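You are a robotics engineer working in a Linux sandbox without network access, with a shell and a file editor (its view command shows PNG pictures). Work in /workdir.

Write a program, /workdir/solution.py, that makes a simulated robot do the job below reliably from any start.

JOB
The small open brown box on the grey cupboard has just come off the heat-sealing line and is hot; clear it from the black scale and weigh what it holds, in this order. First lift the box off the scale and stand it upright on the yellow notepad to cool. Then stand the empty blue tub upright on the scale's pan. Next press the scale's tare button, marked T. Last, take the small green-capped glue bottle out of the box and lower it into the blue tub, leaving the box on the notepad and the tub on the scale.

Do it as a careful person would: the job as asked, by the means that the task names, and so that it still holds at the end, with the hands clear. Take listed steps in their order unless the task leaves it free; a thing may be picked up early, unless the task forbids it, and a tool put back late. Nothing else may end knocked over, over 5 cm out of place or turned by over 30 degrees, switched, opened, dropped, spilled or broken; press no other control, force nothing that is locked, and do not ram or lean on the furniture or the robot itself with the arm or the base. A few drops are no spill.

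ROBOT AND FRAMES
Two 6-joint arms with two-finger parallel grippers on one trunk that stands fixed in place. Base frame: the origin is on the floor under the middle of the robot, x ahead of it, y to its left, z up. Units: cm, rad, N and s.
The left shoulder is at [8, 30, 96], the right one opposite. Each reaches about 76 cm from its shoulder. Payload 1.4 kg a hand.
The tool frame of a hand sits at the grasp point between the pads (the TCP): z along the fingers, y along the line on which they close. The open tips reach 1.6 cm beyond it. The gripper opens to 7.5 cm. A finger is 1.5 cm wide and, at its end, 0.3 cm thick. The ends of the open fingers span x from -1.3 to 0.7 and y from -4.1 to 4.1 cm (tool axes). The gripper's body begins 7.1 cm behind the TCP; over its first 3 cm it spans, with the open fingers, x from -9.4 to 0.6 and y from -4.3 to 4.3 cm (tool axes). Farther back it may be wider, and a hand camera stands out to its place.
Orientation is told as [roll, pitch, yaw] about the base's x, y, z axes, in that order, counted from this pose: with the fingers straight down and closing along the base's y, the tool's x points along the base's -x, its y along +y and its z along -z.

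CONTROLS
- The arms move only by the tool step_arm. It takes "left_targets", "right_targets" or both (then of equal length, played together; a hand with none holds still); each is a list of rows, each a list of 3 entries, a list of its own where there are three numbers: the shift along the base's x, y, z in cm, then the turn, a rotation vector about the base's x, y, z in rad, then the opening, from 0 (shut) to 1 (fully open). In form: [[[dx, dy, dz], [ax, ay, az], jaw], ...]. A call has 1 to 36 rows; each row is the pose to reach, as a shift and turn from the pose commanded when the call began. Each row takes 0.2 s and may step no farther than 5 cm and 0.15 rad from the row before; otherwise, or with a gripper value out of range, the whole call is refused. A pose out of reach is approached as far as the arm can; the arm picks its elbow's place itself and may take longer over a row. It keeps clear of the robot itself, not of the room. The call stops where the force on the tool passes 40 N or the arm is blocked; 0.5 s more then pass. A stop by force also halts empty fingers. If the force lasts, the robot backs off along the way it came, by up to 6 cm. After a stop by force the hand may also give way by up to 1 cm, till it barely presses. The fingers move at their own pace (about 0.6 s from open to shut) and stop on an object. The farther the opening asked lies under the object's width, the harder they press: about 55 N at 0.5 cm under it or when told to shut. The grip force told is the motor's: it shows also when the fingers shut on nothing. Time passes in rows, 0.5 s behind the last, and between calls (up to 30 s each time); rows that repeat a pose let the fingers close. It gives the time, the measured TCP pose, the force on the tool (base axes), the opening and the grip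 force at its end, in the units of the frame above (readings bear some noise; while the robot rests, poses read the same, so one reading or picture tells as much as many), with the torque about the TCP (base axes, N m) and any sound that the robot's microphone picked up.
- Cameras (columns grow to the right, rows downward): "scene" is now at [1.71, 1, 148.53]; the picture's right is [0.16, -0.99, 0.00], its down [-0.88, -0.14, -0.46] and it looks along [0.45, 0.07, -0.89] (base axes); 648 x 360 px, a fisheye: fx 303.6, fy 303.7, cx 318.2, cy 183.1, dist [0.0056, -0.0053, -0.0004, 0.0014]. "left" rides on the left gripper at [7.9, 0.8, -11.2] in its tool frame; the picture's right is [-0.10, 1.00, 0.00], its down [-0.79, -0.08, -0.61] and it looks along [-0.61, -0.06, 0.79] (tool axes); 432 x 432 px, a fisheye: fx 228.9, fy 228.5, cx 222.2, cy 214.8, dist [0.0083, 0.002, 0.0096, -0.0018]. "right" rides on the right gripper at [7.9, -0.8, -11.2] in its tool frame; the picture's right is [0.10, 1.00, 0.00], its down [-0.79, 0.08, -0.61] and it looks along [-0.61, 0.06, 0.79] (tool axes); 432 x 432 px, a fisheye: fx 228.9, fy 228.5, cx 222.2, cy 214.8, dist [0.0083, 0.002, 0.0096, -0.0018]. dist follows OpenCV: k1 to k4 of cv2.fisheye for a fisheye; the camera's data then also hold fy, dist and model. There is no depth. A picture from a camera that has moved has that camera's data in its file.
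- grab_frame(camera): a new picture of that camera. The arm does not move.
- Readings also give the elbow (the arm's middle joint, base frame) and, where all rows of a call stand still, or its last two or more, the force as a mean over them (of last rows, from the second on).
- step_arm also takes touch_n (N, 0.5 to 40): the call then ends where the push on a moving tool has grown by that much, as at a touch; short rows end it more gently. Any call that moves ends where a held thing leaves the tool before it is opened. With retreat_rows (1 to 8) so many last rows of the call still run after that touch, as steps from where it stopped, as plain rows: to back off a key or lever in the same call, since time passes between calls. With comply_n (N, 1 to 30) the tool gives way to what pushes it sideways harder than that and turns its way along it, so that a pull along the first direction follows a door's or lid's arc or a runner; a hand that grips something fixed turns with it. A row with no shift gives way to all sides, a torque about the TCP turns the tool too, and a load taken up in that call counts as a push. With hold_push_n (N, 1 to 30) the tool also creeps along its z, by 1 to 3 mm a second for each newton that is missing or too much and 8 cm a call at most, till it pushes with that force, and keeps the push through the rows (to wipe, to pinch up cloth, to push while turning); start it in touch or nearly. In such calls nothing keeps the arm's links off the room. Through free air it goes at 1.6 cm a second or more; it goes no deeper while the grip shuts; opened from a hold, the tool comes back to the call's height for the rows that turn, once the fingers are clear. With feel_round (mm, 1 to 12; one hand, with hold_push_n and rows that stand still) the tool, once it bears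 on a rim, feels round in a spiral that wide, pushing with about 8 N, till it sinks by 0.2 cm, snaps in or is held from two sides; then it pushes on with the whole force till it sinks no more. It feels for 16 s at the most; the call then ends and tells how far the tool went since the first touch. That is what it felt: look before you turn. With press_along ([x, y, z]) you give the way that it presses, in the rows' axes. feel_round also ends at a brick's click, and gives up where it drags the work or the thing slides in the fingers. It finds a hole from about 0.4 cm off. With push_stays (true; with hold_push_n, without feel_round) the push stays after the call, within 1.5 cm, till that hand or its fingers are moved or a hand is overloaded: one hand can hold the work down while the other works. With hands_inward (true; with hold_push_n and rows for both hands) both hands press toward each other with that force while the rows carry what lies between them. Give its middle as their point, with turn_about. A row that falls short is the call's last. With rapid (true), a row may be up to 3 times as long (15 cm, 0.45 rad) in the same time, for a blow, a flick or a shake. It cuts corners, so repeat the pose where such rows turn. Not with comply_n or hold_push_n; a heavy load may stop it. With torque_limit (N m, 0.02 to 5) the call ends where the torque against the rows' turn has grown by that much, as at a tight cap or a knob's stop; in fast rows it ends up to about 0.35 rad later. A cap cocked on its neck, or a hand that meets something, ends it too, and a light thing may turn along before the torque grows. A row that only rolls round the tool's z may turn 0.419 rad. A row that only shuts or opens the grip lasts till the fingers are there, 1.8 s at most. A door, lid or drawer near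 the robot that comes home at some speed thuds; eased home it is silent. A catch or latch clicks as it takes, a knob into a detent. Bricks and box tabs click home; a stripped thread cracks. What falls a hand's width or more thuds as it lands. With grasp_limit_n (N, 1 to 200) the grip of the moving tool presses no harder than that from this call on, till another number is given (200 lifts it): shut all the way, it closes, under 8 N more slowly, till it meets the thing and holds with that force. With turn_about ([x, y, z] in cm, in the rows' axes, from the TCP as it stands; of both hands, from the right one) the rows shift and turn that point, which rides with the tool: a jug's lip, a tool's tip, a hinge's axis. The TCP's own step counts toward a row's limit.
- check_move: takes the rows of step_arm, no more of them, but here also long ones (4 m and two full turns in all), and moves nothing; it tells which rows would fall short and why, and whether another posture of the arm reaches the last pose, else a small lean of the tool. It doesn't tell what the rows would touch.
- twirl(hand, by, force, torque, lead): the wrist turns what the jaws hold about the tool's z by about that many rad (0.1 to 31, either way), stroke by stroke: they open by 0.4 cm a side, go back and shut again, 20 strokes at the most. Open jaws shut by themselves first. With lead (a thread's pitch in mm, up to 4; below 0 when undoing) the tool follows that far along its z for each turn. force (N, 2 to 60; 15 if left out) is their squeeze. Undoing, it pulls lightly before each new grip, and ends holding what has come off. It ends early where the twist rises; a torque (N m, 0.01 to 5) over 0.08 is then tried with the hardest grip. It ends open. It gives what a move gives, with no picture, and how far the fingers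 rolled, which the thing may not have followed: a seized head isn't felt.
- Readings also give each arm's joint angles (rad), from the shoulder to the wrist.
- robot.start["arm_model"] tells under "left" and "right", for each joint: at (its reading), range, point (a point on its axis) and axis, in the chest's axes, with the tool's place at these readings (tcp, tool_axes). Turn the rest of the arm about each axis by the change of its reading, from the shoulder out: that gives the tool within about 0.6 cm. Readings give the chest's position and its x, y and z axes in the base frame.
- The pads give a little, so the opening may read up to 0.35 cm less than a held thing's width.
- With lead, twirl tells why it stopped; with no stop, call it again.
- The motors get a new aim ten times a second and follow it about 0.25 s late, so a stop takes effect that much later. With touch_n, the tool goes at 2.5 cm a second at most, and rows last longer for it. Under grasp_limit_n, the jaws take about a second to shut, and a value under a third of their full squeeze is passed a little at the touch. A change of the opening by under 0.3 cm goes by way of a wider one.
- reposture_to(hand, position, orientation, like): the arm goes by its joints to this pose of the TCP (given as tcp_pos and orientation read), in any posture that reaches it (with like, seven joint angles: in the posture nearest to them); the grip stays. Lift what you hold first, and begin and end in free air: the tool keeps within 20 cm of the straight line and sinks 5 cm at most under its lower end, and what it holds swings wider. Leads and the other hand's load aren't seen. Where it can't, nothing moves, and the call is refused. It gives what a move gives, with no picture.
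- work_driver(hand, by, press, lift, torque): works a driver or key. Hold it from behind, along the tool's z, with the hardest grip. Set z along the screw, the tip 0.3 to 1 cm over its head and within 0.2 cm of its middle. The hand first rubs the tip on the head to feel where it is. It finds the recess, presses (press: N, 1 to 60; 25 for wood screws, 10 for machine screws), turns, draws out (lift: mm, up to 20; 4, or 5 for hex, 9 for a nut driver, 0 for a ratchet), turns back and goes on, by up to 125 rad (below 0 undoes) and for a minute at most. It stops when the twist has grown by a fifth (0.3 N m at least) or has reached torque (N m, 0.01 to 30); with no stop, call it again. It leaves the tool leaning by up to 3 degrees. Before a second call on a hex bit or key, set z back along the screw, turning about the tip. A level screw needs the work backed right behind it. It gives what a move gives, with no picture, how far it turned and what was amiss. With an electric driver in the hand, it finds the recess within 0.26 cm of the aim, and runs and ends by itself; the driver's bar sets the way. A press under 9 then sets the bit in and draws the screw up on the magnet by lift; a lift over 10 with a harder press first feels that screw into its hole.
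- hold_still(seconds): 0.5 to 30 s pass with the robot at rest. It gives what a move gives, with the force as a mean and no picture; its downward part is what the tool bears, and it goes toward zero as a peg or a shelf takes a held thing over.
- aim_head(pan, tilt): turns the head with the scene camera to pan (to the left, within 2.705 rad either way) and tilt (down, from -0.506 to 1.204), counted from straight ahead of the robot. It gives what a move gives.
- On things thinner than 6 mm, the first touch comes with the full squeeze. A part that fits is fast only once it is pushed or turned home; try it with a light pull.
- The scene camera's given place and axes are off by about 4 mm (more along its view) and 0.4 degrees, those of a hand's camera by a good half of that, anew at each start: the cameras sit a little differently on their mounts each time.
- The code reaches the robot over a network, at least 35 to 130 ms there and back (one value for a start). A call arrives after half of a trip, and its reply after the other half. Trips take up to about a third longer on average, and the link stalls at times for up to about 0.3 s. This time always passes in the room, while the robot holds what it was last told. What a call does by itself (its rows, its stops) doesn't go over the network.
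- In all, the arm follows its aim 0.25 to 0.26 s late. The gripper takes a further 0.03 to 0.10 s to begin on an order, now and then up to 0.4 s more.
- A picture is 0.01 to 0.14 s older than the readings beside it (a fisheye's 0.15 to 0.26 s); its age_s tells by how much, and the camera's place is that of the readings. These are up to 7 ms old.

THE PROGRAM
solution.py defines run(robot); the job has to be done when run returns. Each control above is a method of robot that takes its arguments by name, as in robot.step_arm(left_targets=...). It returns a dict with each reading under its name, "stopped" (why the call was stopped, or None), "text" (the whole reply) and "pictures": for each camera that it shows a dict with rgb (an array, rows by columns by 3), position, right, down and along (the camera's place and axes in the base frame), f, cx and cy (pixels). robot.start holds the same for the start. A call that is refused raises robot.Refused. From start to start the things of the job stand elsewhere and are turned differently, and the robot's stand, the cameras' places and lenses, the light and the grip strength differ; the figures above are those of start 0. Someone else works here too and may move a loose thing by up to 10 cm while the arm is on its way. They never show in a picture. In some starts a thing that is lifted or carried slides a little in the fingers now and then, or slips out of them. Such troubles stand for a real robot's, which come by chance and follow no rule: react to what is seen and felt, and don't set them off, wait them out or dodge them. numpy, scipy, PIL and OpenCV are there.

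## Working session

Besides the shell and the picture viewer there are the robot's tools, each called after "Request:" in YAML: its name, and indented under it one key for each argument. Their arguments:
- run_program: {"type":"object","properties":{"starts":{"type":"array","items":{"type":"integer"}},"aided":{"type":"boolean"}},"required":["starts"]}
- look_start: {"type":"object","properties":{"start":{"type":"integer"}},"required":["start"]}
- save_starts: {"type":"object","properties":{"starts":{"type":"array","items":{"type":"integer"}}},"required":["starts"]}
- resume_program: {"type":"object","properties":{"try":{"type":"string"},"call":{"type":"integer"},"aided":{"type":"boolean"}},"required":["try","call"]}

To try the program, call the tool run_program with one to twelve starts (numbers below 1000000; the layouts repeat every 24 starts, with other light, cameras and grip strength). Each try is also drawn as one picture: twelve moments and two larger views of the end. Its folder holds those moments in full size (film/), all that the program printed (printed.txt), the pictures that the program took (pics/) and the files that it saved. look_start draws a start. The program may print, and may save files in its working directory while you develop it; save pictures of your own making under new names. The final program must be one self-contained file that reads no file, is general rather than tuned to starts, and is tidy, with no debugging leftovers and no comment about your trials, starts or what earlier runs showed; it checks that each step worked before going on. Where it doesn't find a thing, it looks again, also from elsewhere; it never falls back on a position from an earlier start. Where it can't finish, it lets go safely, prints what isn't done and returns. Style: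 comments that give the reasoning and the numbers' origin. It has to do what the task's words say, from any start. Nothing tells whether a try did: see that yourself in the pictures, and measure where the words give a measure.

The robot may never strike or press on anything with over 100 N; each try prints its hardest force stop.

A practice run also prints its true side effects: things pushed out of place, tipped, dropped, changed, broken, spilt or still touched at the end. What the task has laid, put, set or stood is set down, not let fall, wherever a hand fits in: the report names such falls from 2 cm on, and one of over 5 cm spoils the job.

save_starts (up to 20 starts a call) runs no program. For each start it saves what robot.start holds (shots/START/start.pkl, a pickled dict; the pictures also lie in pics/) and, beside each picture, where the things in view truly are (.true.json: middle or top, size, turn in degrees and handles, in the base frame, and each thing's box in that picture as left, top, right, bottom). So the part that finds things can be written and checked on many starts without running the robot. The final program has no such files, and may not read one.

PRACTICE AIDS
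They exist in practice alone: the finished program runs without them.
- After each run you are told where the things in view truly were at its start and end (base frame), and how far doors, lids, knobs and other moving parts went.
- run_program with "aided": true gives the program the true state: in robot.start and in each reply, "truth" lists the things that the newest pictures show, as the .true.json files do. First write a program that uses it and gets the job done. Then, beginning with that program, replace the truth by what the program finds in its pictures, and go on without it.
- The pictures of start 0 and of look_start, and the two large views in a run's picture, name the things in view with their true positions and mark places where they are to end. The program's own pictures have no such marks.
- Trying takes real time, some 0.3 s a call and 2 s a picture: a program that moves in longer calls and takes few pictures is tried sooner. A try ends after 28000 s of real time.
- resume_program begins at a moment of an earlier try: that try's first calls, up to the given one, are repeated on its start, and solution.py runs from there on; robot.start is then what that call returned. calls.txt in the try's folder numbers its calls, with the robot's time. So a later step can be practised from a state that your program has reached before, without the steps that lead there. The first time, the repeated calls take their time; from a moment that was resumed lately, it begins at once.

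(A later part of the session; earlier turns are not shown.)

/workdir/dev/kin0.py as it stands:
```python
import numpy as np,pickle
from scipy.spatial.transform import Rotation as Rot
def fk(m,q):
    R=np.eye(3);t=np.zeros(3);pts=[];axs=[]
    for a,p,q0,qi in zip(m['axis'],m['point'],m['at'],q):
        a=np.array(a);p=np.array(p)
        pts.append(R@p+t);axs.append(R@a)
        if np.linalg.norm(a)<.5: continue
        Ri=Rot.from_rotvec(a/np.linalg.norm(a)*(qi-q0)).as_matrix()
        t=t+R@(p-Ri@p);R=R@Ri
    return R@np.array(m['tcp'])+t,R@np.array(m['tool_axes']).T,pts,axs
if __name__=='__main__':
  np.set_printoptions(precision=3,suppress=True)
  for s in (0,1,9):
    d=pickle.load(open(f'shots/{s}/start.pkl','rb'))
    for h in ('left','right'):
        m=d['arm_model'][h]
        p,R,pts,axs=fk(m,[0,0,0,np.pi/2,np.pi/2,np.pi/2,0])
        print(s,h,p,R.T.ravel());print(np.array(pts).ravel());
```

```bash
cd /workdir && cat src/c_vision.py src/d_arm.py
```

```text
# ------------------------------------------------------------------ seeing

class Body:
    """A pose that pictures may correct, counted from a parent body if it has one."""

    def __init__(self, at, spread=(0,) * 6, parent=None):
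        self.at, self.prior, self.parent = at, at, parent
        self.spread = np.array(spread, float)

    def world(self):
        return self.parent.world() @ self.at if self.parent else self.at


class View:
    """One fisheye picture, split into the things' colours."""

    def __init__(self, picture, body):
        self.picture, self.body = picture, body
        self.rgb = picture["rgb"].astype(np.float32)
        self.height, self.width = self.rgb.shape[:2]

    def pixels(self, points):
        at = self.body.world()
        local = (points - at[:3, 3]) @ at[:3, :3]
        off = np.maximum(np.hypot(local[..., 0], local[..., 1]), 1e-9)
        angle = np.arctan2(off, local[..., 2])
        scale = angle * self.stretch(np.minimum(angle, 1.3)) / off
        p = self.picture
        return np.stack([p["cx"] + p["f"] * scale * local[..., 0],
                         p["cy"] + p["fy"] * scale * local[..., 1]], -1)

    def stretch(self, angle):
        return 1 + sum(k * angle ** (2 * i + 2) for i, k in enumerate(self.picture["dist"]))

    def rays(self, pixels):
        p = self.picture
        flat = (np.asarray(pixels, float) - [p["cx"], p["cy"]]) / [p["f"], p["fy"]]
        size = norm(flat, axis=-1, keepdims=True)
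        angle = size / self.stretch(size / self.stretch(size))
        local = np.concatenate([unit(flat) * np.sin(angle), np.cos(angle)], -1)
        return local @ self.body.world()[:3, :3].T

    def eye(self):
        return self.body.world()[:3, 3]

    def on_level(self, pixels, z):
        """Where the pixels' rays meet the height z."""
        rays = self.rays(pixels)
        return self.eye() + rays * (z - self.eye()[2]) / np.minimum(rays[..., 2:], -1e-3)

    def shows(self, pixels, border=3):
        """Inside the frame and the lens's circle, which ends about 1.08 rad off the axis."""
        p = self.picture
        inside = (pixels >= border).all(-1) & (pixels < np.array([self.width, self.height]) - border).all(-1)
        return inside & (norm(pixels - [p["cx"], p["cy"]], axis=-1) < 1.04 * p["f"] - border)

    @staticmethod
    def sample(image, pixels):
        maps = pixels.astype(np.float32)
        return cv2.remap(image, maps if maps.ndim == 3 else maps[None], None, cv2.INTER_LINEAR)[
            slice(None) if maps.ndim == 3 else 0]

    def split_colours(self, grey):
        """Colours are told as multiples of the cupboard's grey, which takes out light and cast."""
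        spots = self.pixels(block(np.arange(54, 88, 1.0), np.arange(-35, 50, 1.0), [TABLE]))
        seen = self.sample(self.rgb, spots)[self.shows(spots)]
        seen = seen[(seen.min(1) > 0.62 * seen.max(1)) & (seen.min(1) > 45) & (seen[:, 2] > 0.85 * seen[:, 0])]
        self.grey = np.median(seen, 0) if len(seen) > 60 else grey
        r, g, b = np.moveaxis(cv2.GaussianBlur(self.rgb, (0, 0), 0.6) / self.grey, -1, 0)
        yellow = (b < 0.8 * g) & (g > 0.85 * r) & (g < 1.15 * r) & (r > 0.45)
        red = (g < 0.5 * r) & (b < 0.55 * r) & (r > 0.4) & (b > 0.7 * g)
        brown = (b < 0.62 * r - 0.01) & (g < 0.88 * r) & (g > 0.5 * r) & (b < 0.85 * g) & ~yellow
        masks = {
            "box": brown,
            "tub": (b > 1.6 * g + 0.04) & (b > 1.6 * r + 0.04),
            "pad": yellow | red,
            "cap": (g > 1.45 * r + 0.03) & (g > 1.15 * b),
            "scale": (np.maximum(np.maximum(r, g), b) < 0.62) & (b > 0.55 * r) & (b < 1.6 * g + 0.04),
            "display": (g > 0.95) & (g > 0.98 * r) & (g > 1.03 * b) & (b > 0.7 * g),
        }
        self.masks = {name: mask.astype(np.float32) for name, mask in masks.items()}


def outline_in(view, name, body, screens, margin):
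    """The unhidden outline: points of the body's frame, their pixels and outward ways there."""
    at, eye = body.world(), view.eye()
    points, out = SHAPES[name].outline(put(inv(at), eye[None])[0], 2.5 / view.picture["f"])
    if not len(points):
        return points, points[:, :2], points[:, :2]
    world = put(at, points)
    pixels = view.pixels(world)
    ways = unit(view.pixels(world + 0.02 * out @ at[:3, :3].T) - pixels)
    keep = view.shows(pixels)
    if name == "scale":                     # its near edges melt into the shadow under the plate
        keep &= out[:, 2] > -0.1
    for solid, screen in screens:
        if screen is not body:
            local = put(inv(screen.world()), np.vstack([eye, world]))
            keep &= ~solid.hides(local[0], local[1:], margin)
    return points[keep], pixels[keep], ways[keep]


def find_edges(view, name, pixels, ways, reach):
    """How far along each way the thing's colour ends (px), and whether it does within reach."""
    steps = np.arange(-reach - 5, reach + 5.01, 0.5)
    line = pixels[:, None] + ways[:, None] * steps[None, :, None]
    total = np.cumsum(view.sample(view.masks[name], line), 1)
    drop = (2 * total[:, 9:-10] - total[:, 3:-16] - total[:, 15:-4]) / 6
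    drop *= view.shows(line[:, 9:-10], 2)
    best = 9 + np.argmax(drop - 0.3 * np.abs(steps[9:-10]) / reach, 1)
    rows = np.arange(len(pixels))[:, None]
    found = drop[rows[:, 0], best - 9] > 0.55
    # The colour mask is blurred; the edge itself lies where the colour changes fastest.
    colours = view.sample(view.rgb, line)[rows, best[:, None] + np.arange(-6, 8)]
    contrast = colours[:, :3].mean(1) - colours[:, -3:].mean(1)
    slope = np.maximum(-np.diff((colours * contrast[:, None]).sum(2), axis=1), 0)[:, 2:-2] ** 2 + 1e-6
    return steps[best] + 0.25 + (slope * np.arange(-2, 2.1, 0.5)).sum(1) / slope.sum(1), found


def fit(sights, bodies, screens, reaches=(12, 9, 6, 4, 3, 3)):
    """Moves the bodies, within their spreads, until the outlines lie on the pictures' edges.

    sights lists (view, shape name, body). Returns for each sight the number of outline points in
    view and the share of them that lie on an edge.
    """
    free = [(body, k) for body in bodies for k in range(6) if body.spread[k]]
    spreads = np.array([body.spread[k] for body, k in free])
    for reach in reaches:
        matches, scores = [], []
        for view, name, body in sights:
            points, pixels, ways = outline_in(view, name, body, screens, 0.15 + 0.03 * reach)
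            if len(points) < 4:
                scores.append((0, 0.0))
                continue
            offsets, found = find_edges(view, name, pixels, ways, reach)
            scores.append((len(points), np.mean(found & (np.abs(offsets) < 1.5))))
            matches.append((view, body, points[found], (pixels + ways * offsets[:, None])[found], ways[found]))

        def misses():
            return np.concatenate([np.zeros(0)] + [
                ((view.pixels(put(body.world(), points)) - edges) * ways).sum(1)
                for view, body, points, edges, ways in matches])

        for _ in range(2):
            now, slopes = misses(), []
            for body, k in free:
                kept, body.at = body.at, nudged(body.at, 1e-4 * np.eye(6)[k])
                slopes.append((misses() - now) / 1e-4)
                body.at = kept
            slopes = np.array(slopes).T * spreads
            # Neighbouring points share their errors, so each counts as if 1.5 px uncertain.
            weights = 1 / (1 + (now / (0.3 * reach)) ** 2) ** 2 / 1.5 ** 2
            strayed = np.array([change_between(body.prior, body.at)[k] for body, k in free]) / spreads
            steps = spreads * np.linalg.solve(slopes.T @ (slopes * weights[:, None]) + np.eye(len(free)),
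                                              -slopes.T @ (weights * now) - strayed)
            for body in bodies:
                change = np.zeros(6)
                change[[k for b, k in free if b is body]] = [s for s, (b, k) in zip(steps, free) if b is body]
                body.at = nudged(body.at, change)
    return scores


# ------------------------------------------------------------------ the arms
# Lengths from robot.start["arm_model"]: the arm swings about x = 6, y = +-30, and its shoulder lies
# 2 cm farther out at z = 96. The wrist's three axes: pitch, 7.4 cm on a sideways bend, and roll.

UPPER_ARM, FOREARM, FOREARM_SET = 26.4, 25.22, 0.24
WRIST_DROP, WRIST_IN_TOOL = 7.4, np.array([-4.4, 0.0, -16.63])
SPAN_PLANNED, SPAN_MOST = 50.6, 51.3        # shoulder to wrist; the straight arm has 51.6
FULL_GAP = 7.5
STRAIGHT_DOWN = np.diag([-1.0, 1.0, -1.0])

# A finger is a wedge with a straight lower edge (tool x = 0.7), here with its inner face at y = 0.
FINGER = np.vstack([block([0.7, -0.7], [0, 0.3], [1.5]), block([0.7, -7.0], [0, 2.4], [-5.4]),
                    block([0.7, -9.4], [0, 2.4], [-7.1])])
FINGER_POINTS = along_edges(FINGER, [(0, 2)] + [(k, k + 4) for k in range(8)], 0.4)
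PALM = block([0.7, -9.4], [-5, 5], [-7.1, -10])
MOTOR = block([-1.2, -7.6], [-3.2, 3.2], [-10, -20])
CAMERA = block([5.8, 8.8], [-2, 2], [-10, -13])
BODY_POINTS = np.vstack([along_edges(part, [(a, a ^ bit) for a in range(8) for bit in (1, 2, 4) if a & bit], 1.5)
                         for part in (PALM, MOTOR, CAMERA)] + [np.linspace([-2, 0, -11.5], [6, 0, -11.5], 8)])
HAND_SOLIDS = [Solid(PALM), Solid(MOTOR), Solid(block([-2, 9], [-1.5, 1.5], [-10, -13]))]
FINGER_SOLIDS = {side: Solid(FINGER * [1, side, 1]) for side in (1, -1)}


def hand_points(gap):
    finger = FINGER_POINTS + [0, gap / 2, 0]
    return np.vstack([finger, finger * [1, -1, 1], BODY_POINTS])


def leaning(pitch, yaw):
    """Tool axes with level jaws, the fingers raised by pitch from straight down toward yaw."""
    pitch, yaw = np.broadcast_arrays(pitch, yaw)
    return turn(yaw[..., None] * UP) @ turn(pitch[..., None] * [0, -1.0, 0]) @ STRAIGHT_DOWN


def between(a, b, share):
    return nudged(a, share * change_between(a, b))


def dense(path, step=1.0):
    """The poses on the straight ways through path, at most step cm or step / 15 rad apart."""
    out = [path[0]]
    for a, b in zip(path, path[1:]):
        change = change_between(a, b)
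        count = int(max(norm(change[:3]), 15 * norm(change[3:])) / step) + 1
        out += [between(a, b, (k + 1) / count) for k in range(count)]
    return np.array(out)


class Arm:
    """One arm. Poses are true ones: the motors' reading times the error that the camera found."""

    def __init__(self, name):
        self.name, self.side = name, 1 if name == "left" else -1
        self.error = np.eye(4)
        self.read, self.gap, self.jaw = np.eye(4), FULL_GAP, FULL_GAP
        self.elbow = np.zeros(3)

    def note(self, reply):
        axes = Rotation.from_euler("xyz", reply[self.name + "_orientation"]).as_matrix()
        self.read = pose(reply[self.name + "_tcp_pos"], axes @ STRAIGHT_DOWN)
        self.gap = reply[self.name + "_finger_gap"]
        self.elbow = np.array(reply[self.name + "_elbow"])

    def at(self):
        return self.read @ self.error

    def posture(self, tools):
        """For tool poses: the span, the wrist's place and its pitch, bend and roll angles."""
        tools = tools @ inv(self.error)
        x, z = tools[..., :3, 0], tools[..., :3, 2]
        wrist = tools[..., :3, 3] + tools[..., :3, :3] @ WRIST_IN_TOOL
        level = (wrist - [6.0, 30.0 * self.side, 0]) * [1, 1, 0]
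        out = unit(level)
        pitch = np.arctan2((z * out).sum(-1), -z[..., 2])
        bend = np.arcsin(np.clip(np.cross(out, z)[..., 2], -1, 1))
        sin, cos = np.sin(pitch)[..., None], np.cos(pitch)[..., None]
        unrolled = -cos * out - sin * UP
        roll = np.arctan2((np.cross(unrolled, x) * z).sum(-1), (unrolled * x).sum(-1))
        joint = wrist - WRIST_DROP * (sin * out - cos * UP)
        far, high = norm(level, axis=-1) - 2 - WRIST_DROP * sin[..., 0], joint[..., 2] - 96
        span = np.hypot(far, high)
        under = np.arccos(np.clip((span ** 2 + FOREARM ** 2 - UPPER_ARM ** 2) / (2 * span * FOREARM), -1, 1))
        forearm = np.arctan2(high, far) - under
        return span, joint, np.pi / 2 - pitch + forearm - FOREARM_SET, bend, roll

    def strain(self, tools, longest=SPAN_PLANNED):
        """A price for tool poses: it grows as the arm straightens, and is endless out of reach."""
        span, _, flex, bend, roll = self.posture(tools)
        # The wrist's joints end at 1.54, 1.54 and 2.06 rad.
        fine = (span < longest) & (span > 14) & (np.abs(flex) < 1.45) & (np.abs(bend) < 1.25) & (np.abs(roll) < 1.95)
        return np.where(fine, 2 * (np.maximum(span - 47, 0) / 3.6) ** 2 + 0.4 * bend ** 2, np.inf)

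    def screens(self, hand):
        """The parts of this arm that can hide things, with the hand at the given body."""
        joint = self.posture(self.at())[1]
        wrist = put(self.at(), WRIST_IN_TOOL[None])[0]
        stout, still = block(*[[-3.8, 3.8]] * 3), Body(np.eye(4))
        links = [([8, 30 * self.side, 96], self.elbow), (self.elbow, joint), (joint, wrist)]
        return ([(Solid(stout + a, stout + b), still) for a, b in links]
                + [(solid, hand) for solid in HAND_SOLIDS]
                + [(solid, Body(pose([0, side * self.gap / 2, 0]), parent=hand))
                   for side, solid in FINGER_SOLIDS.items()])
```

```bash
cd /workdir && cat src/e_plan.py; cat dev/lib.py dev/pl.py dev/mont.py
```

```text
# ------------------------------------------------------------------ planning
# A world is a dict of the things' poses. A grip is the tool's pose in the thing's frame.

PINCH_GAP = 2.2             # leaves 0.9 cm to each side of a wall, and still clears the cap
ROOM = 0.4                  # least planned distance of the hand from anything; looks are good to 0.2
RELAY_PRICE = 5.0           # setting a thing down on the way, against the prices of strain
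Grips = namedtuple("Grips", "poses gaps prices")
Move = namedtuple("Move", "price arm grip gap goal")


def clearance(world, points, skip=()):
    """Least distance of each set of points from the cupboard's top and the things."""
    least = points[..., 2].min(-1) - TABLE
    for name, at in world.items():
        if name not in skip:
            least = np.minimum(least, gap_to(name, put(inv(at), points)).min(-1))
    return least


def margin_on(support, support_at, name, at):
    """How far a thing's foot stays inside the notepad or the scale's pan."""
    feet = put(inv(support_at) @ at, FEET[name])
    if support == "scale":
        return -outside(feet - [PAN_MIDDLE, 0, 0], PAN_SIZE).max(-1)
    return -outside(feet, PAD_SIZE[:2]).max(-1)


def holder_of(world, at):
    """The container that the point of a thing's middle lies in, if any."""
    middle = put(at, np.array([[0, 0, BOTTLE_HEIGHT / 2]]))
    for name, c in CONTAINERS.items():
        local = put(inv(world[name]), middle)[0]
        if outside(local, c.rim) < 0 and -0.5 < local[2] < c.height:
            return name
    return None


def wall_grips(name):
    """Pinches of a container's wall from above, the fingers leaning along the wall.

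    Box and tub are wider than the jaws. The flatter the fingers lie, the farther the arm reaches,
    but the less deep the inner one gets behind the wall that it has to pass over.
    """
    c, points, found = CONTAINERS[name], hand_points(PINCH_GAP), []
    for axis in (0, 1):
        slant = np.arctan((c.rim[axis] - c.foot[axis]) / 2 / c.height)
        for out in (np.eye(3)[axis], -np.eye(3)[axis]):
            up = UP * np.cos(slant) + out * np.sin(slant)
            rim = out * (c.rim[axis] - c.wall) / 2 + UP * c.height
            for ahead in (np.cross(out, UP), np.cross(UP, out)):
                for pitch in rad(np.arange(40, 73, 4)):
                    z = ahead * np.sin(pitch) - up * np.cos(pitch)
                    x = -ahead * np.cos(pitch) - up * np.sin(pitch)
                    for along in np.arange(0.5, 2.2 - c.rim[1 - axis] / 2, -1.0):
                        depths = np.arange(2.0, 0.5, -0.2)
                        grips = pose(rim + ahead * along - up * depths[:, None], np.array([x, np.cross(z, x), z]).T)
                        free = gap_to(name, put(grips, points)).min(-1) > ROOM
                        if free.any():
                            k = np.argmax(free)
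                            lever = np.hypot(along, c.rim[axis] / 2)
                            found.append((grips[k], PINCH_GAP, 0.9 * (2.0 - depths[k]) ** 2 + 0.15 * lever))
    return Grips(*map(np.array, zip(*found)))


def cap_grips(world):
    """Grips of the standing bottle's cap, each with the bite and opening that leave most room."""
    pitch, yaw = [a.ravel() for a in np.meshgrid(rad(np.arange(44, 73, 4)), rad(np.arange(0, 360, 10)))]
    axes = leaning(pitch, yaw)
    axes = axes[(axes[:, :, 2] @ world["bottle"][:3, :3].T)[:, 0] > -0.05]
    best = Grips(np.zeros((len(axes), 4, 4)), np.zeros(len(axes)), np.full(len(axes), np.inf))
    for bite in (1.9, 1.6, 1.3, 1.05):
        # The fingers' lower edge crosses the cap's axis that far down, 1 cm short of the tips.
        grips = pose(UP * (BOTTLE_HEIGHT - bite) - axes @ [0.7, 0, 0.5], axes)
        for gap in (3.4, 3.8, 4.2, 5.0):
            room = clearance(world, put(world["bottle"] @ grips, hand_points(gap)), ("bottle",))
            room = np.minimum(room, (gap - CAP_WIDTH) / 2)
            prices = np.where(room > 0.15, 4 * np.maximum(0.9 - room, 0) ** 2 + 3 * (1.9 - bite) ** 2, np.inf)
            better = prices < best.prices
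            best.poses[better], best.gaps[better], best.prices[better] = grips[better], gap, prices[better]
    return only(best, np.isfinite(best.prices))


def only(grips, which):
    return Grips(*(part[which] for part in grips))


WALL_GRIPS = {name: wall_grips(name) for name in CONTAINERS}


def free_grips(world, name):
    """The grips of a thing for which its surroundings leave room."""
    if name == "bottle":
        return cap_grips(world)
    grips = WALL_GRIPS[name]
    room = clearance(world, put(world[name] @ grips.poses, hand_points(PINCH_GAP)), (name,))
    return only(grips._replace(prices=grips.prices + 2 * np.maximum(0.9 - room, 0)), room > ROOM)


def way_out(arm, at, grips, holder=None, share=1.0):
    """Tool poses with the thing lifted that share of the way free of where it stands.

    holder is (name, pose) of the container that it stands in. Rising costs reach, so the bottle is
    also drawn back as far as the walls allow and, if that is not enough, tipped toward the arm.
    """
    if holder is None:
        return shifted(at @ grips, 2.0 * share * UP)
    c, frame = CONTAINERS[holder[0]], holder[1]
    foot, tools = (inv(frame) @ at)[..., :3, 3], inv(frame) @ at @ grips
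    back = -unit(tools[..., :3, 2] * [1, 1, 0])
    room = c.foot / 2 - c.wall - BOTTLE_WIDTH / 2 - 1.2 - foot[..., :2] * np.sign(back[..., :2])
    way = np.clip((room / np.maximum(np.abs(back[..., :2]), 1e-6)).min(-1), 0, 3.2)
    shift = back * way[..., None] + UP * (c.height + 1.4 - foot[..., 2:])
    # Each degree of tipping shortens the span by about 0.45 cm.
    tip = rad(np.clip((arm.posture(frame @ shifted(tools, shift))[0] - 48.5) / 0.45, 0, 26))
    pivot = (foot + share * shift) * [1, 1, 0] + UP * c.height
    axes = turn((np.cross(UP, back) * share * tip[..., None]).reshape(-1, 3)).reshape(tip.shape + (3, 3))
    return frame @ pose(pivot, axes) @ shifted(tools, share * shift - pivot)


def visit_prices(arm, places, grips, holder=None):
    """[place, grip]: the strain of standing a thing there, or of taking it from there."""
    at = places[:, None]
    if holder:
        holder = (holder[0], np.broadcast_to(holder[1], places.shape)[:, None])
    return np.maximum(arm.strain(at @ grips), arm.strain(way_out(arm, at, grips, holder)))


def spread_over(at, xs, ys, z, yaws):
    x, y, yaw = [a.ravel() for a in np.meshgrid(xs, ys, yaws)]
    return standing(*at[:3, 3], yaw_of(at)) @ standing(x, y, z, yaw)


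TURNS = rad(np.arange(0, 360, 10))
HALF_TURN = standing(0, 0, 0, np.pi)


def in_tub(tub):
    """Places for the bottle along the tub's middle line, and their prices."""
    places = spread_over(tub, [0, -1.4, 1.4, -2.7, 2.7], [0], TUB.floor, TURNS)
    return places, 0.12 * norm(places[:, :2, 3] - tub[:2, 3], axis=1) ** 2


def on_pan(scale):
    return spread_over(scale, [PAN_MIDDLE], [0], SCALE_SIZE[2], TURNS[:18])


def on_pad(pad, least):
    """Places for the box on the notepad, with their margins to its edge."""
    places = spread_over(pad, np.arange(-12, 12.1, 1.2), np.arange(-7.2, 7.3, 1.2), PAD_SIZE[2], TURNS[:18])
    margins = margin_on("pad", pad, "box", places)
    return places[margins > least], margins[margins > least]


def bottle_prices(arms, world, boxes, tubs):
    """[box, tub]: what the bottle's move would cost with box and tub standing so."""
    inside = inv(world["box"]) @ world["bottle"]
    if holder_of(world, world["bottle"]) != "box" or lean_of(inside) > rad(8):
        return np.zeros((len(boxes), len(tubs)))
    # The grips face along the box's +x, so each box is looked at from its nearer end.
    box = standing(0, 0, TABLE)
    grips = cap_grips({"box": box, "bottle": box @ pose([0, 0, BOX.floor])})
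    boxes = np.where(boxes[:, :1, :1] < 0, boxes @ HALF_TURN, boxes)
    best, take, give = np.inf, np.inf, np.inf
    for arm in arms:
        taking = grips.prices + visit_prices(arm, shifted(boxes, BOX.floor * UP), grips.poses, ("box", boxes))
        giving = np.array([(visit_prices(arm, places, grips.poses, ("tub", tub)) + prices[:, None]).min(0)
                           for tub in tubs for places, prices in [in_tub(tub)]])
        best = np.minimum(best, (taking[:, None] + giving[None]).min(2))
        take, give = np.minimum(take, taking.min(1)), np.minimum(give, giving.min(1))
    return np.minimum(best, take[:, None] + np.minimum(give, 5.0) + RELAY_PRICE)


def goals_for(arms, world, name):
    """Where a thing may end, with prices that take the later steps into account."""
    if name == "bottle":
        return in_tub(world["tub"])
    if name == "tub":
        places = on_pan(world["scale"])
        prices = np.minimum(bottle_prices(arms, world, world["box"][None], places)[0], 20)
    else:
        places, margins = on_pad(world["pad"], 1.0)
        prices = (0.25 * np.maximum(4.0 - margins, 0) ** 2
                  + 0.1 * norm(places[:, :2, 3] - world["pad"][:2, 3], axis=1)
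                  + np.minimum(bottle_prices(arms, world, places, on_pan(world["scale"])[::3]).min(1), 30))
    return np.vstack([places, places @ HALF_TURN]), np.tile(prices, 2)


def bare_spots(world, name, yaws, room):
    """Places on the cupboard between scale and notepad, well back from its front edge."""
    scale, pad = world["scale"][:3, 3], world["pad"][:3, 3]
    xs, ys = scale[0] + np.arange(-8, 12, 2.0), np.arange(min(pad[1], scale[1]) - 6, max(pad[1], scale[1]) + 16, 2.0)
    places = spread_over(standing(0, 0, TABLE), xs, ys, 0, yaws)
    feet = put(places, FEET[name]) + 0.3 * UP
    free = np.all([gap_to(other, put(inv(at), feet * [1, 1, 0] + UP * at[2, 3])).min(-1) > room
                   for other, at in world.items() if other not in (name, "bottle")], axis=0)
    return places[free & (feet[..., 0].min(1) > scale[0] - SCALE_SIZE[0] / 2)]


def relays_for(arms, world, name, goals):
    """Places where a thing can wait for a new grip, priced by the move that is left from there."""
    if name == "bottle":
        on_paper = spread_over(world["pad"], np.arange(-12, 12.1, 2.0), np.arange(-8, 8.1, 2.0), PAD_SIZE[2], [0])
        places = np.vstack([bare_spots(world, name, [0], 2.5), pose(on_paper[:, :3, 3])])
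        others = {other: world[other] for other in CONTAINERS}
        room = clearance(others, put(shifted(places, 6 * UP), FEET[name]))
        # Should it topple, it had better not do so near the cupboard's front edge.
        front = np.maximum(world["scale"][0, 3] - 3 - places[:, 0, 3], 0)
        keep = (room > 4) & (front < 7)
        places, extra = places[keep], (0.25 * np.maximum(7 - room, 0) + 0.15 * front)[keep]
        grips, holder = cap_grips({"bottle": standing(0, 0, TABLE)}), ("tub", world["tub"])
    else:
        places = bare_spots(world, name, TURNS[:18], 1.5)
        extra = np.full(len(places), 2.0)
        if name == "box":
            # A hot box waits where it is anyway, or on the paper, rather than on the bare top.
            turned = spread_over(world["scale"], PAN_MIDDLE + np.array([-1.0, 0]), [-1.5, 0, 1.5], SCALE_SIZE[2], TURNS[:18])
            turned = turned[margin_on("scale", world["scale"], name, turned) > -1.0]
            on_paper, margins = on_pad(world["pad"], -2.0)
            places = np.vstack([places, turned, on_paper])
            extra = np.r_[extra + 2, np.zeros(len(turned)), 0.3 * np.maximum(1.5 - margins, 0) ** 2]
        grips, holder = only(WALL_GRIPS[name], WALL_GRIPS[name].prices < 2.0), None
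    onward = np.full(len(places), np.inf)
    worth = np.argsort(goals[1])[:600]
    for arm in arms:
        rest = grips.prices + (visit_prices(arm, goals[0][worth], grips.poses, holder) + goals[1][worth, None]).min(0)
        usable = np.isfinite(rest)
        if usable.any() and len(places):
            onward = np.minimum(onward, (visit_prices(arm, places, grips.poses[usable]) + rest[usable]).min(1))
    prices = onward + extra + RELAY_PRICE
    places, prices = places[np.isfinite(prices)], prices[np.isfinite(prices)]
    yaws = TURNS if name == "bottle" else TURNS[::18]
    return (places[:, None] @ standing(0, 0, 0, yaws)).reshape(-1, 4, 4), np.repeat(prices, len(yaws))


def holder_at(world, name, at):
    holder = holder_of(world, at) if name == "bottle" else None
    return holder and (holder, world[holder])


def free_way(arm, world, start, end, gap, load=None, skip=(), room=1.0):
    """Poses from start to end, over the lowest arch that is in reach and keeps room from everything."""
    points = hand_points(gap)[::2] if load is None else np.vstack([hand_points(gap)[::2], load])
    room = min(room, *(clearance(world, put(np.array([start, end]), points), skip) - 0.15))
    for rise in (0, 1.5, 3, 5, 8, 11, 14):
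        for draw in (0.35 * rise, 0.35 * rise + 5, 0.35 * rise + 10):
            over = [shifted(at, rise * UP - draw * unit((at[:3, 3] - [6, 30 * arm.side, 0]) * [1, 1, 0]))
                    for at in (start, end)]
            path = dense([start, *over, end])
            if np.isfinite(arm.strain(path, SPAN_MOST)).all() and clearance(world, put(path, points), skip).min() > room:
                return [*over, end] if draw else [end]
    return None


def carrying_way(arm, world, name, start, grip, goal):
    """From the tool pose start to just over the goal, with the thing (and its content) in hand."""
    skip = (name, "bottle") if holder_of(world, world["bottle"]) == name else (name,)
    load = put(inv(grip), SKINS[name])
    if clearance(world, put(goal @ grip, hand_points(4.0)), skip) < 0.2:
        return None
    return free_way(arm, world, start, way_out(arm, goal, grip, holder_at(world, name, goal)), 3.0, load, skip)


def plan_move(arms, world, name, held=None):
    """The cheapest move of a thing toward its goal; held is (arm, grip) once it is in hand."""
    goals = goals_for(arms, world, name)
    start, source = world[name], holder_at(world, name, world[name])
    grips = Grips(held[1][None], np.zeros(1), np.zeros(1)) if held else free_grips(world, name)

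    def best_to(places, prices, holder):
        moves = []
        for arm in [held[0]] if held else arms:
            taking = grips.prices + (0 if held else visit_prices(arm, start[None], grips.poses, source)[0])
            usable = only(grips._replace(prices=taking), np.isfinite(taking))
            if not len(usable.poses) or not len(places):
                continue
            total = usable.prices + prices[:, None] + visit_prices(arm, places, usable.poses, holder)
            for k in np.argsort(total.min(1))[:25]:
                g = np.argmin(total[k])
                lifted = start @ usable.poses[g] if held else way_out(arm, start, usable.poses[g], source)
                if np.isfinite(total[k, g]) and carrying_way(arm, world, name, lifted, usable.poses[g], places[k]):
                    moves.append(Move(total[k, g], arm, usable.poses[g], usable.gaps[g], places[k]))
                    break
        return moves

    moves = best_to(*goals, ("tub", world["tub"]) if name == "bottle" else None)
    if min([move.price for move in moves], default=np.inf) > goals[1].min() + RELAY_PRICE:
        moves += best_to(*relays_for(arms, world, name, goals), None)
    return min(moves, key=lambda move: move.price, default=None)
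import pickle,sys,os,json,glob
sys.path.insert(0,'/workdir/dev')
from mont import mont
def load(*parts):
    g={}
    exec(compile(''.join(open(f'/workdir/src/{p}.py').read() for p in parts),'sol','exec'),g);return g
from lib import *
import time
globals().update(load('a_geom','b_things','c_vision','d_arm','e_plan'))
np.set_printoptions(precision=2,suppress=True,linewidth=200)
def true_world(s):
    T={}
    for c in ['scene','left','right']:
        for t in json.load(open(f'shots/{s%24}/pics/000_{c}.true.json'))['things']: T.setdefault(t['name'],t)
    def st(n,z,dy=0): t=T[n];return standing(t['centre'][0],t['centre'][1],z,rad(t['yaw']+dy))
    return dict(box=st('small open box',83.8),tub=st('blue tub',82),pad=st('notepad',82,90),scale=st('kitchen scale',82,90),bottle=st('small open box',84.1))

def desc(m,w,name):
    t=m.goal@m.grip;p=w[name]@m.grip
    where='tub' if name=='bottle' and holder_of(w,m.goal)=='tub' else {82.0:'table',82.8:'pad',83.8:'pan'}.get(round(m.goal[2,3],1))
    ex=' m%.1f'%margin_on('pad',w['pad'],name,m.goal) if where=='pad' else ''
    if name=='bottle': ex+=' g%.1f'%m.gap
    return '%s %s>%s%s p%.0f d%.1f s%.1f/%.1f (%.1f)'%(name,m.arm.name[0],where,ex,np.degrees(np.arccos(-p[2,2])),{'box':12.2,'tub':8.8,'bottle':11}[name]-m.grip[2,3],m.arm.posture(p)[0],m.arm.posture(t)[0],m.price)
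if __name__=='__main__':
  arms=[Arm('left'),Arm('right')]
  for s in map(int,sys.argv[1:]):
    w=true_world(s);out=[];t=time.time()
    for name in ('box','tub','bottle'):
        for k in range(3):
            m=plan_move(arms,w,name)
            if m is None: out.append(name+' NONE');break
            out.append(desc(m,w,name))
            if name=='box': w['bottle']=m.goal@inv(w['box'])@w['bottle']
            w[name]=m.goal
            if {'box':lambda:margin_on('pad',w['pad'],name,m.goal)>.9,'tub':lambda:m.goal[2,3]>83.7,'bottle':lambda:holder_of(w,m.goal)=='tub'}[name](): break
    print(s,' | '.join(out),'%.0fs'%(time.time()-t),flush=True)
import cv2,sys,glob,numpy as np,os
def mont(ims,cols,scale=1.0,out='dev/z.png'):
    ims=[cv2.resize(i,None,fx=scale,fy=scale,interpolation=cv2.INTER_AREA if scale<1 else cv2.INTER_CUBIC) for i in ims]
    h=max(i.shape[0] for i in ims);w=max(i.shape[1] for i in ims)
    ims=[cv2.copyMakeBorder(i,0,h-i.shape[0],0,w-i.shape[1],0) for i in ims]
    while len(ims)%cols: ims.append(ims[0]*0)
    cv2.imwrite(out,np.vstack([np.hstack(ims[i:i+cols]) for i in range(0,len(ims),cols)]))
if __name__=='__main__':
    cols=int(sys.argv[1]);scale=float(sys.argv[2]);ims=[]
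    for f in sys.argv[3:]:
        i=cv2.imread(f);i=(255*(i/255.)**.75).astype(np.uint8)
        if i.shape[1]==648: i=i[:,108:540]
        elif i.shape[1]==432: i=i[:300,:][::-1,::-1].copy()
        i=i.copy();cv2.putText(i,os.path.basename(f)[:-4],(3,14),0,.5,(0,255,255),1);ims.append(i)
    mont(ims,cols,scale)
```

```bash
cd /workdir && cat src/explore1.py dev/err.py; cat dev/jo.py; python3 dev/pl.py $(seq 0 23)
```

```text
import pickle
D=np.diag([-1.,1,-1])
def tool(pitch,yaw,roll=0):
    return turn([0,0,yaw])@turn([0,-pitch,0])@D@turn([0,0,roll])
def run(robot):
    LOG=[]
    st=dict(robot.start)
    T={t['name']:t for t in st['truth']}
    def mv(h,p,R,jaw):
        p0=np.array(st[h+'_tcp_pos']);R0=Rotation.from_euler('xyz',st[h+'_orientation']).as_matrix()@D
        d=np.array(p)-p0;rv=turn_of(R@R0.T)
        n=int(max(norm(d)/3,norm(rv)/.12,3))+1
        r=robot.step_arm(**{h+'_targets':[[list(d*(i+1)/n),list(rv*(i+1)/n),jaw] for i in range(n)]})
        st.update(r);LOG.append(('mv',r))
        if r['stopped']: print(h,p,r[h+'_tcp_pos'],r['stopped'])
    def pic(c):
        r=robot.grab_frame(camera=c);LOG.append(('grab',r));T.update({t['name']:t for t in r['truth']})
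    LOG.append(('mv',robot.start))
    robot.aim_head(pan=0.1,tilt=0.75)
    mv('left',[38,34,106],tool(.9,0),.5)
    mv('right',[38,-34,106],tool(.9,0),.5)
    for c in ('scene','left','right'): pic(c)
    b=np.array(T['small open box']['centre']);t=np.array(T['blue tub']['centre'])
    for off,pitch,yaw in [([-10,0,14],.8,0),([-4,0,12],1.1,0),([-3,4,9],1.1,0),([-3,-4,9],1.1,-.4),([-3,0,12],.8,0),([-3,0,9],1.25,0.3)]:
        mv('left',b+off,tool(pitch,yaw),.5);pic('left')
    mv('left',[50,34,106],tool(.9,0),.5)
    for off,pitch,yaw in [([-12,0,16],.8,0),([-6,0,10],1.1,.4),([-6,0,8],1.1,-.3)]:
        mv('left',t+off,tool(pitch,yaw),.5);pic('left')
    mv('left',[50,34,106],tool(.9,0),.5)
    mv('left',[38,34,106],tool(.9,0),.5)
    mv('right',[48,-10,106],tool(.9,0.5),.5);pic('right')
    mv('right',[56,b[1]-10,102],tool(1.1,0.5),.5);pic('right')
    mv('right',[48,-10,106],tool(.9,0.5),.5);pic('right')
    mv('right',[38,-34,106],tool(.9,0),.5)
    mv('left',[45,b[1],104],tool(.6,-.2),0)
    mv('left',b+[-12,-4,2],tool(.55,-.2),0);pic('left')
    pic('scene')
    pickle.dump(LOG,open('log.pkl','wb'))
from lib import *
globals().update(load('a_geom','b_things','c_vision'))
np.set_printoptions(precision=2,suppress=True,linewidth=200)
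D=np.diag([-1.,1,-1])
def truth_bodies(T):
    def st(n,z,dy=0): t=T[n];return standing(t['centre'][0],t['centre'][1],z,rad(t['yaw']+dy))
    return dict(box=Body(st('small open box',83.8)),tub=Body(st('blue tub',82),[0,0,0,0,0,.005]),pad=Body(st('notepad',82,90),[0,0,0,0,0,.005]),scale=Body(st('kitchen scale',82,90)))
def draw(v,sights,screens,s=2):
    im=cv2.resize((255*(v.rgb[:,:,::-1]/255)**.7).astype(np.uint8),None,fx=s,fy=s,interpolation=cv2.INTER_CUBIC)
    for vv,n,b in sights:
        if vv is not v: continue
        pts,px,w=outline_in(v,n,b,screens,.2)
        if len(px)<4: continue
        o,f=find_edges(v,n,px,w,3)
        for p,ok in zip(px,f&(abs(o)<1.5)): cv2.circle(im,tuple(np.round(((p+.5)*s-.5)*4).astype(int)),3,(0,255,0) if ok else (0,0,255),-1,cv2.LINE_AA,2)
    return im
def views(run):
  L=pickle.load(open(f'{run}/log.pkl','rb'));T={}
  for t,r in L:
    for x in r.get('truth',[]): T.setdefault(x['name'],x)
  for t,r in L[1:]:
    if t=='mv': st=r
    for c,p in r['pictures'].items():
        cam=pose(p['position'],np.array([p['right'],p['down'],p['along']]).T)
        B=truth_bodies(T)
        if c=='scene': hand=Body(cam,[.5]*3+[.01]*3);v=View(p,hand)
        else:
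            tool=pose(st[c+'_tcp_pos'],Rotation.from_euler('xyz',st[c+'_orientation']).as_matrix()@D)
            hand=Body(tool,[1.5]*3+[.08]*3);v=View(p,Body(inv(tool)@cam,parent=hand))
        v.split_colours(np.array([90,95,100.]))
        yield c,st,v,hand,B
if __name__=='__main__':
 for run in sys.argv[1:]:
  ims=[]
  for c,st,v,hand,B in views(run):
        sights=[(v,n,b) for n,b in B.items()]+[(v,'display',B['scale'])]
        screens=[(SHAPES[n],b) for n,b in B.items()]
        sc=fit(sights,[hand]+list(B.values()),screens,(30,25,20,16,12,9,6,4,3,3))
        e=change_between(hand.prior,hand.at)
        print(c[:2],hand.prior[:3,3].round(0),'err',e[:3],np.degrees(e[3:]).round(1),'tool',np.degrees(e[3:]@hand.prior[:3,:3]).round(1),' '.join('%d:%.2f'%s for s in sc),v.grey.round())
        i=draw(v,sights,screens,1.25)
        ims.append(i[:330][::-1,::-1] if c!='scene' else i[60:390,135:675])
  mont(ims[:12],3,1)
from err import *
from kin0 import fk
from scipy.optimize import least_squares
for run in ['runs/006_start4','runs/006_start9','runs/006_start5']:
    m=pickle.load(open(run+'/log.pkl','rb'))[0][1]['arm_model']
    A={'left':[],'right':[]}
    for c,st,v,hand,B in views(run):
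        if c=='scene': continue
        sights=[(v,n,b) for n,b in B.items()]+[(v,'display',B['scale'])]
        fit(sights,[hand]+list(B.values()),[(SHAPES[n],b) for n,b in B.items()],(30,25,20,16,12,9,6,4,3,3))
        e=change_between(hand.prior,hand.at)
        A[c].append((e,np.array(st[c+'_joint angles']),v.body.at[:3,3],hand.prior))
    c='left'
    good=[a for a in A[c] if a[1][3]>.35]
    print(run,'mounts',[a[2].round(1).tolist() for a in A[c] if a[1][3]<.45])
    def model(x,a,mode):
        e,q,_,T=a
        p0,R0,_,_=fk(m[c],q);p,R,_,_=fk(m[c],q+np.insert(x[:6],2,0)*mode[0])
        t=nudged(pose(p,R),np.r_[R@x[6:9]*mode[2],R@x[9:12]*mode[1]])
        return change_between(pose(p0,R0),t)
    for mode in [(1,0,0),(0,1,1),(1,1,0),(1,1,1)]:
        w=np.array([1/.2]*3+[1/.01]*3)
        s=least_squares(lambda x:np.concatenate([(a[0]-model(x,a,mode))*w for a in good]+[x/np.array([.1]*6+[1]*3+[.1]*3)]),np.zeros(12))
        r=np.array([a[0]-model(s.x,a,mode) for a in good])
        print(mode,np.degrees(s.x[:6]).round(1),s.x[6:9],np.degrees(s.x[9:]).round(1),'rms',r[:,:3].std(0),np.degrees(r[:,3:]).std(0))
0 box l>pad m2.8 p68 d1.0 s40.4/49.2 (9.2) | tub l>pan p64 d0.8 s49.7/39.2 (9.0) | bottle r>table g5.0 p44 d1.1 s43.7/47.0 (5.8) | bottle l>tub g5.0 p60 d1.0 s43.4/41.7 (0.0) 2s
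1 box l>pan p56 d1.8 s43.0/45.5 (14.3) | box r>pad m3.0 p68 d1.0 s49.0/45.2 (8.7) | tub l>pan p52 d2.0 s46.0/44.4 (5.9) | bottle r>table g5.0 p44 d1.1 s47.8/45.8 (5.5) | bottle l>tub g5.0 p72 d1.1 s45.6/39.1 (0.0) 4s
2 box l>pad m1.3 p68 d1.0 s38.8/48.6 (11.6) | tub l>pan p60 d1.2 s47.2/39.4 (8.4) | bottle r>table g4.2 p52 d0.7 s48.7/46.9 (7.6) | bottle l>tub g5.0 p56 d1.0 s39.0/42.5 (0.0) 3s
3 box l>pad m-0.4 p68 d1.0 s44.7/49.4 (19.7) | box r>pad m1.6 p60 d1.2 s46.4/46.9 (10.6) | tub l>pan p72 d1.0 s48.4/41.9 (9.2) | bottle r>pad m2.3 g3.8 p52 d0.7 s48.9/47.1 (7.5) | bottle l>tub g5.0 p68 d1.1 s45.2/43.5 (0.0) 3s
4 box r>pad m4.4 p56 d1.8 s45.8/46.2 (2.9) | tub l>pan p60 d1.2 s47.7/47.4 (3.8) | bottle r>tub g4.2 p48 d0.7 s45.0/48.2 (1.8) 1s
5 box l>pad m1.5 p60 d2.0 s44.5/46.5 (6.2) | tub l>pan p52 d1.8 s45.6/45.0 (4.5) | bottle l>tub g3.4 p56 d0.4 s48.8/45.2 (3.5) 1s
6 box r>pad m2.3 p64 d1.4 s44.3/46.6 (6.3) | tub l>pan p60 d1.2 s45.0/47.1 (5.6) | bottle r>tub g3.4 p56 d0.4 s49.8/47.8 (4.0) 1s
7 box l>pad m2.9 p68 d1.0 s42.5/49.4 (9.0) | tub l>pan p60 d1.2 s48.3/41.5 (7.2) | bottle r>pad m1.3 g5.0 p44 d1.1 s45.1/45.1 (5.9) | bottle r>tub g5.0 p72 d1.1 s34.4/48.6 (0.6) 2s
8 box l>pad m1.2 p68 d1.0 s41.8/49.3 (10.7) | tub l>pan p64 d1.6 s47.9/39.7 (6.4) | bottle r>table g5.0 p44 d1.1 s47.8/46.3 (5.9) | bottle l>tub g5.0 p56 d1.0 s42.3/44.2 (0.0) 3s
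9 box l>pad m1.2 p64 d1.4 s39.5/47.4 (9.0) | tub l>pan p48 d2.0 s46.4/44.8 (6.0) | bottle l>tub g3.4 p60 d0.2 s49.8/42.0 (5.0) 2s
10 box l>pad m1.1 p72 d0.6 s38.5/49.1 (14.6) | tub l>pan p64 d2.0 s47.1/40.8 (8.7) | bottle r>pad m2.4 g3.4 p56 d0.4 s48.3/42.9 (8.8) | bottle r>tub g5.0 p72 d1.1 s37.1/49.0 (0.8) 3s
11 box l>pad m-0.0 p68 d1.0 s39.1/49.2 (20.1) | box r>pad m2.9 p64 d1.4 s47.5/46.7 (11.7) | tub l>pan p52 d2.0 s46.1/43.7 (10.2) | bottle r>pad m0.9 g3.4 p60 d0.2 s49.3/47.2 (9.8) | bottle l>tub g5.0 p68 d1.1 s45.5/39.6 (0.0) 3s
12 box l>pad m1.2 p68 d1.0 s40.6/49.2 (10.7) | tub l>pan p60 d1.2 s48.3/40.6 (7.3) | bottle r>table g5.0 p44 d1.1 s48.1/46.4 (6.0) | bottle l>tub g5.0 p60 d1.0 s40.5/41.9 (0.0) 3s
13 box r>pad m2.8 p72 d0.6 s49.8/43.7 (12.6) | tub l>pan p64 d0.8 s48.7/47.1 (10.4) | bottle r>tub g3.4 p60 d0.2 s49.1/50.5 (7.3) 2s
14 box l>pad m2.8 p60 d2.0 s43.0/46.5 (5.6) | tub l>pan p72 d1.0 s48.7/37.8 (6.2) | bottle l>tub g3.4 p56 d0.4 s49.7/43.6 (3.8) 2s
15 box r>pad m6.4 p56 d1.8 s46.7/44.6 (3.4) | tub l>pan p60 d1.2 s47.1/46.6 (4.6) | bottle r>tub g3.4 p52 d0.7 s47.4/49.1 (3.0) 2s
16 box r>pad m5.3 p60 d2.0 s46.5/37.3 (3.6) | tub l>pan p60 d1.2 s48.3/47.1 (5.1) | bottle r>tub g3.4 p52 d0.7 s41.2/49.3 (3.0) 2s
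17 box l>pan p56 d1.8 s42.5/44.6 (17.4) | box r>pad m2.8 p72 d0.6 s49.1/41.5 (11.7) | tub l>pan p52 d2.0 s46.0/43.9 (8.3) | bottle r>pad m0.9 g3.4 p52 d0.7 s49.0/45.6 (7.7) | bottle l>tub g5.0 p72 d1.1 s47.1/38.6 (0.1) 5s
18 box l>pan p56 d1.8 s42.9/45.2 (18.3) | box r>pad m2.4 p68 d1.0 s49.3/44.6 (12.7) | tub l>pan p48 d2.0 s45.4/45.6 (9.7) | bottle r>table g3.4 p56 d0.4 s49.5/44.1 (8.9) | bottle l>tub g5.0 p64 d1.1 s43.5/41.6 (0.0) 3s
19 box l>pad m2.4 p60 d2.0 s43.2/46.8 (5.6) | tub l>pan p64 d2.0 s47.0/39.7 (4.2) | bottle l>tub g3.4 p56 d0.4 s49.4/43.9 (3.6) 2s
20 box l>pad m1.6 p68 d1.0 s42.4/48.5 (9.6) | tub l>pan p52 d1.8 s47.6/45.1 (6.4) | bottle r>table g5.0 p44 d1.1 s46.2/46.0 (5.9) | bottle l>tub g5.0 p60 d1.0 s41.0/43.0 (0.0) 2s
21 box l>pad m1.6 p72 d0.6 s40.0/50.0 (15.2) | tub l>pan p64 d1.6 s48.1/39.3 (9.6) | bottle r>table g3.8 p56 d0.4 s49.4/35.9 (9.4) | bottle l>tub g5.0 p56 d1.0 s46.1/43.8 (0.0) 3s
22 box r>pad m3.0 p64 d1.4 s47.8/45.0 (5.9) | tub l>pan p60 d1.2 s47.0/43.9 (5.6) | bottle r>tub g3.4 p56 d0.4 s47.7/48.3 (3.9) 2s
23 box l>table p44 d2.0 s45.7/45.6 (16.5) | box r>pad m4.0 p52 d2.0 s44.3/46.4 (6.8) | tub l>pan p64 d2.0 s46.8/39.9 (6.3) | bottle r>table g5.0 p44 d1.1 s47.6/47.1 (5.7) | bottle l>tub g5.0 p64 d1.1 s45.8/40.6 (0.0) 4s
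```

View /workdir/start0/pics/000_scene.png

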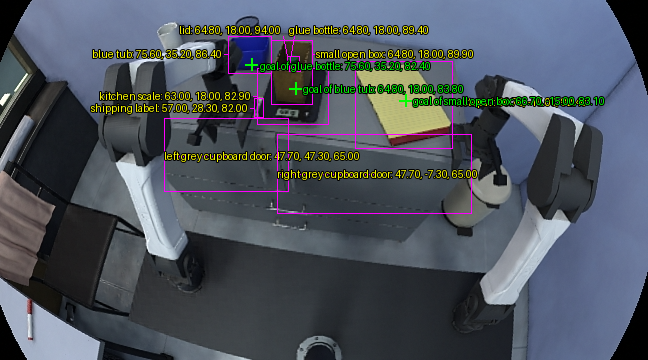

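```bash
cd /workdir && ls runs/006_start4 runs/006_start4/pics; python3 dev/mont.py 4 0.9 runs/006_start4/pics/*.png; cat shots/0/pics/000_scene.true.json | head -c 3000
```

```text
runs/006_start4:
calls.txt
film
film.png
log.pkl
pics
printed.txt
solution.py

runs/006_start4/pics:
000_left.json
000_left.png
000_right.json
000_right.png
000_scene.json
000_scene.png
005_scene.json
005_scene.png
006_left.json
006_left.png
007_right.json
007_right.png
009_left.json
009_left.png
012_left.json
012_left.png
014_left.json
014_left.png
016_left.json
016_left.png
018_left.json
018_left.png
021_left.json
021_left.png
025_left.json
025_left.png
027_left.json
027_left.png
029_left.json
029_left.png
034_right.json
034_right.png
037_right.json
037_right.png
039_right.json
039_right.png
044_left.json
044_left.png
045_scene.json
045_scene.png
{"time_s": 0.0, "things": [{"name": "small open box", "centre": [64.8, 18.0, 89.9], "size": [13.0, 8.2, 12.2], "yaw": 0.0, "tilt": 0, "foot_top_z": [83.8, 96.0], "box": [271, 40, 312, 104]}, {"name": "notepad", "centre": [66.7, -15.0, 82.4], "size": [21.0, 29.7, 0.8], "yaw": 114.0, "tilt": 0, "foot_top_z": [82.0, 82.8], "box": [355, 61, 452, 148]}, {"name": "blue tub", "centre": [75.6, 35.2, 86.4], "size": [13.0, 7.8, 8.8], "yaw": 95.0, "tilt": 0, "foot_top_z": [82.0, 90.8], "box": [228, 36, 271, 73]}, {"name": "kitchen scale pan", "top": [64.8, 18.0, 83.8], "size": [14.6, 14.0], "yaw": -90.0}, {"name": "kitchen scale tare button", "centre": [54.4, 12.5, 83.9], "handles": [[54.4, 12.5, 84.1]], "moves": "slides", "axis": [0.0, 0.0, -1.0], "now": -0.0, "shut_open": [0.0, 0.2]}, {"name": "glue bottle", "centre": [64.8, 18.0, 89.4], "size": [3.2, 3.2, 10.6], "yaw": 0.0, "tilt": 0, "foot_top_z": [84.1, 94.7], "box": [289, 65, 300, 71]}, {"name": "blue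 tray", "top": [75.6, 35.2, 82.4], "size": [11.2, 6.0], "yaw": 95.0}, {"name": "label backing sheet", "centre": [57.0, 31.0, 82.0], "size": [8.0, 23.0, 0.0], "yaw": 0.0, "tilt": 0, "foot_top_z": [82.0, 82.0]}, {"name": "shipping label", "centre": [57.0, 28.3, 82.0], "size": [7.0, 4.5, 0.0], "yaw": 0.0, "tilt": 0, "foot_top_z": [82.0, 82.1], "box": [254, 98, 263, 117]}, {"name": "shipping label", "centre": [57.0, 33.7, 82.0], "size": [7.0, 4.5, 0.0], "yaw": 0.0, "tilt": 0, "foot_top_z": [82.0, 82.1]}, {"name": "crossed-out label", "centre": [57.0, 39.1, 82.0], "size": [7.0, 4.5, 0.0], "yaw": 0.0, "tilt": 0, "foot_top_z": [82.0, 82.1]}, {"name": "kitchen scale", "centre": [63.0, 18.0, 82.9], "size": [17.0, 22.0, 1.8], "yaw": -90.0, "tilt": 0, "foot_top_z": [82.0, 83.8], "box": [257, 68, 328, 124]}, {"name": "lid", "centre": [64.8, 18.0, 94.0], "size": [2.7, 2.7, 2.2], "yaw": 0.0, "tilt": 0, "foot_top_z": [92.9, 95.1], "box": [287, 56, 299, 67]}, {"name": "left grey cupboard door", "centre": [47.7, 47.3, 65.0], "handles": [[43.0, 24.7, 69.0]], "moves": "turns", "axis": [0.0, 0.0, -1.0], "pivot": [46.8, 74.8, 65.0], "now": 0.0, "shut_open": [0.0, 108.0], "box": [164, 118, 288, 191]}, {"name": "right grey cupboard door", "centre": [47.7, -7.3, 65.0], "handles": [[43.0, 15.3, 69.0]], "moves": "turns", "axis": [0.0, 0.0, 1.0], "pivot": [46.8, -34.9, 65.0], "now": 0.0, "shut_open": [0.0, 108.0], "box": [277, 134, 471, 213]}]}
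```

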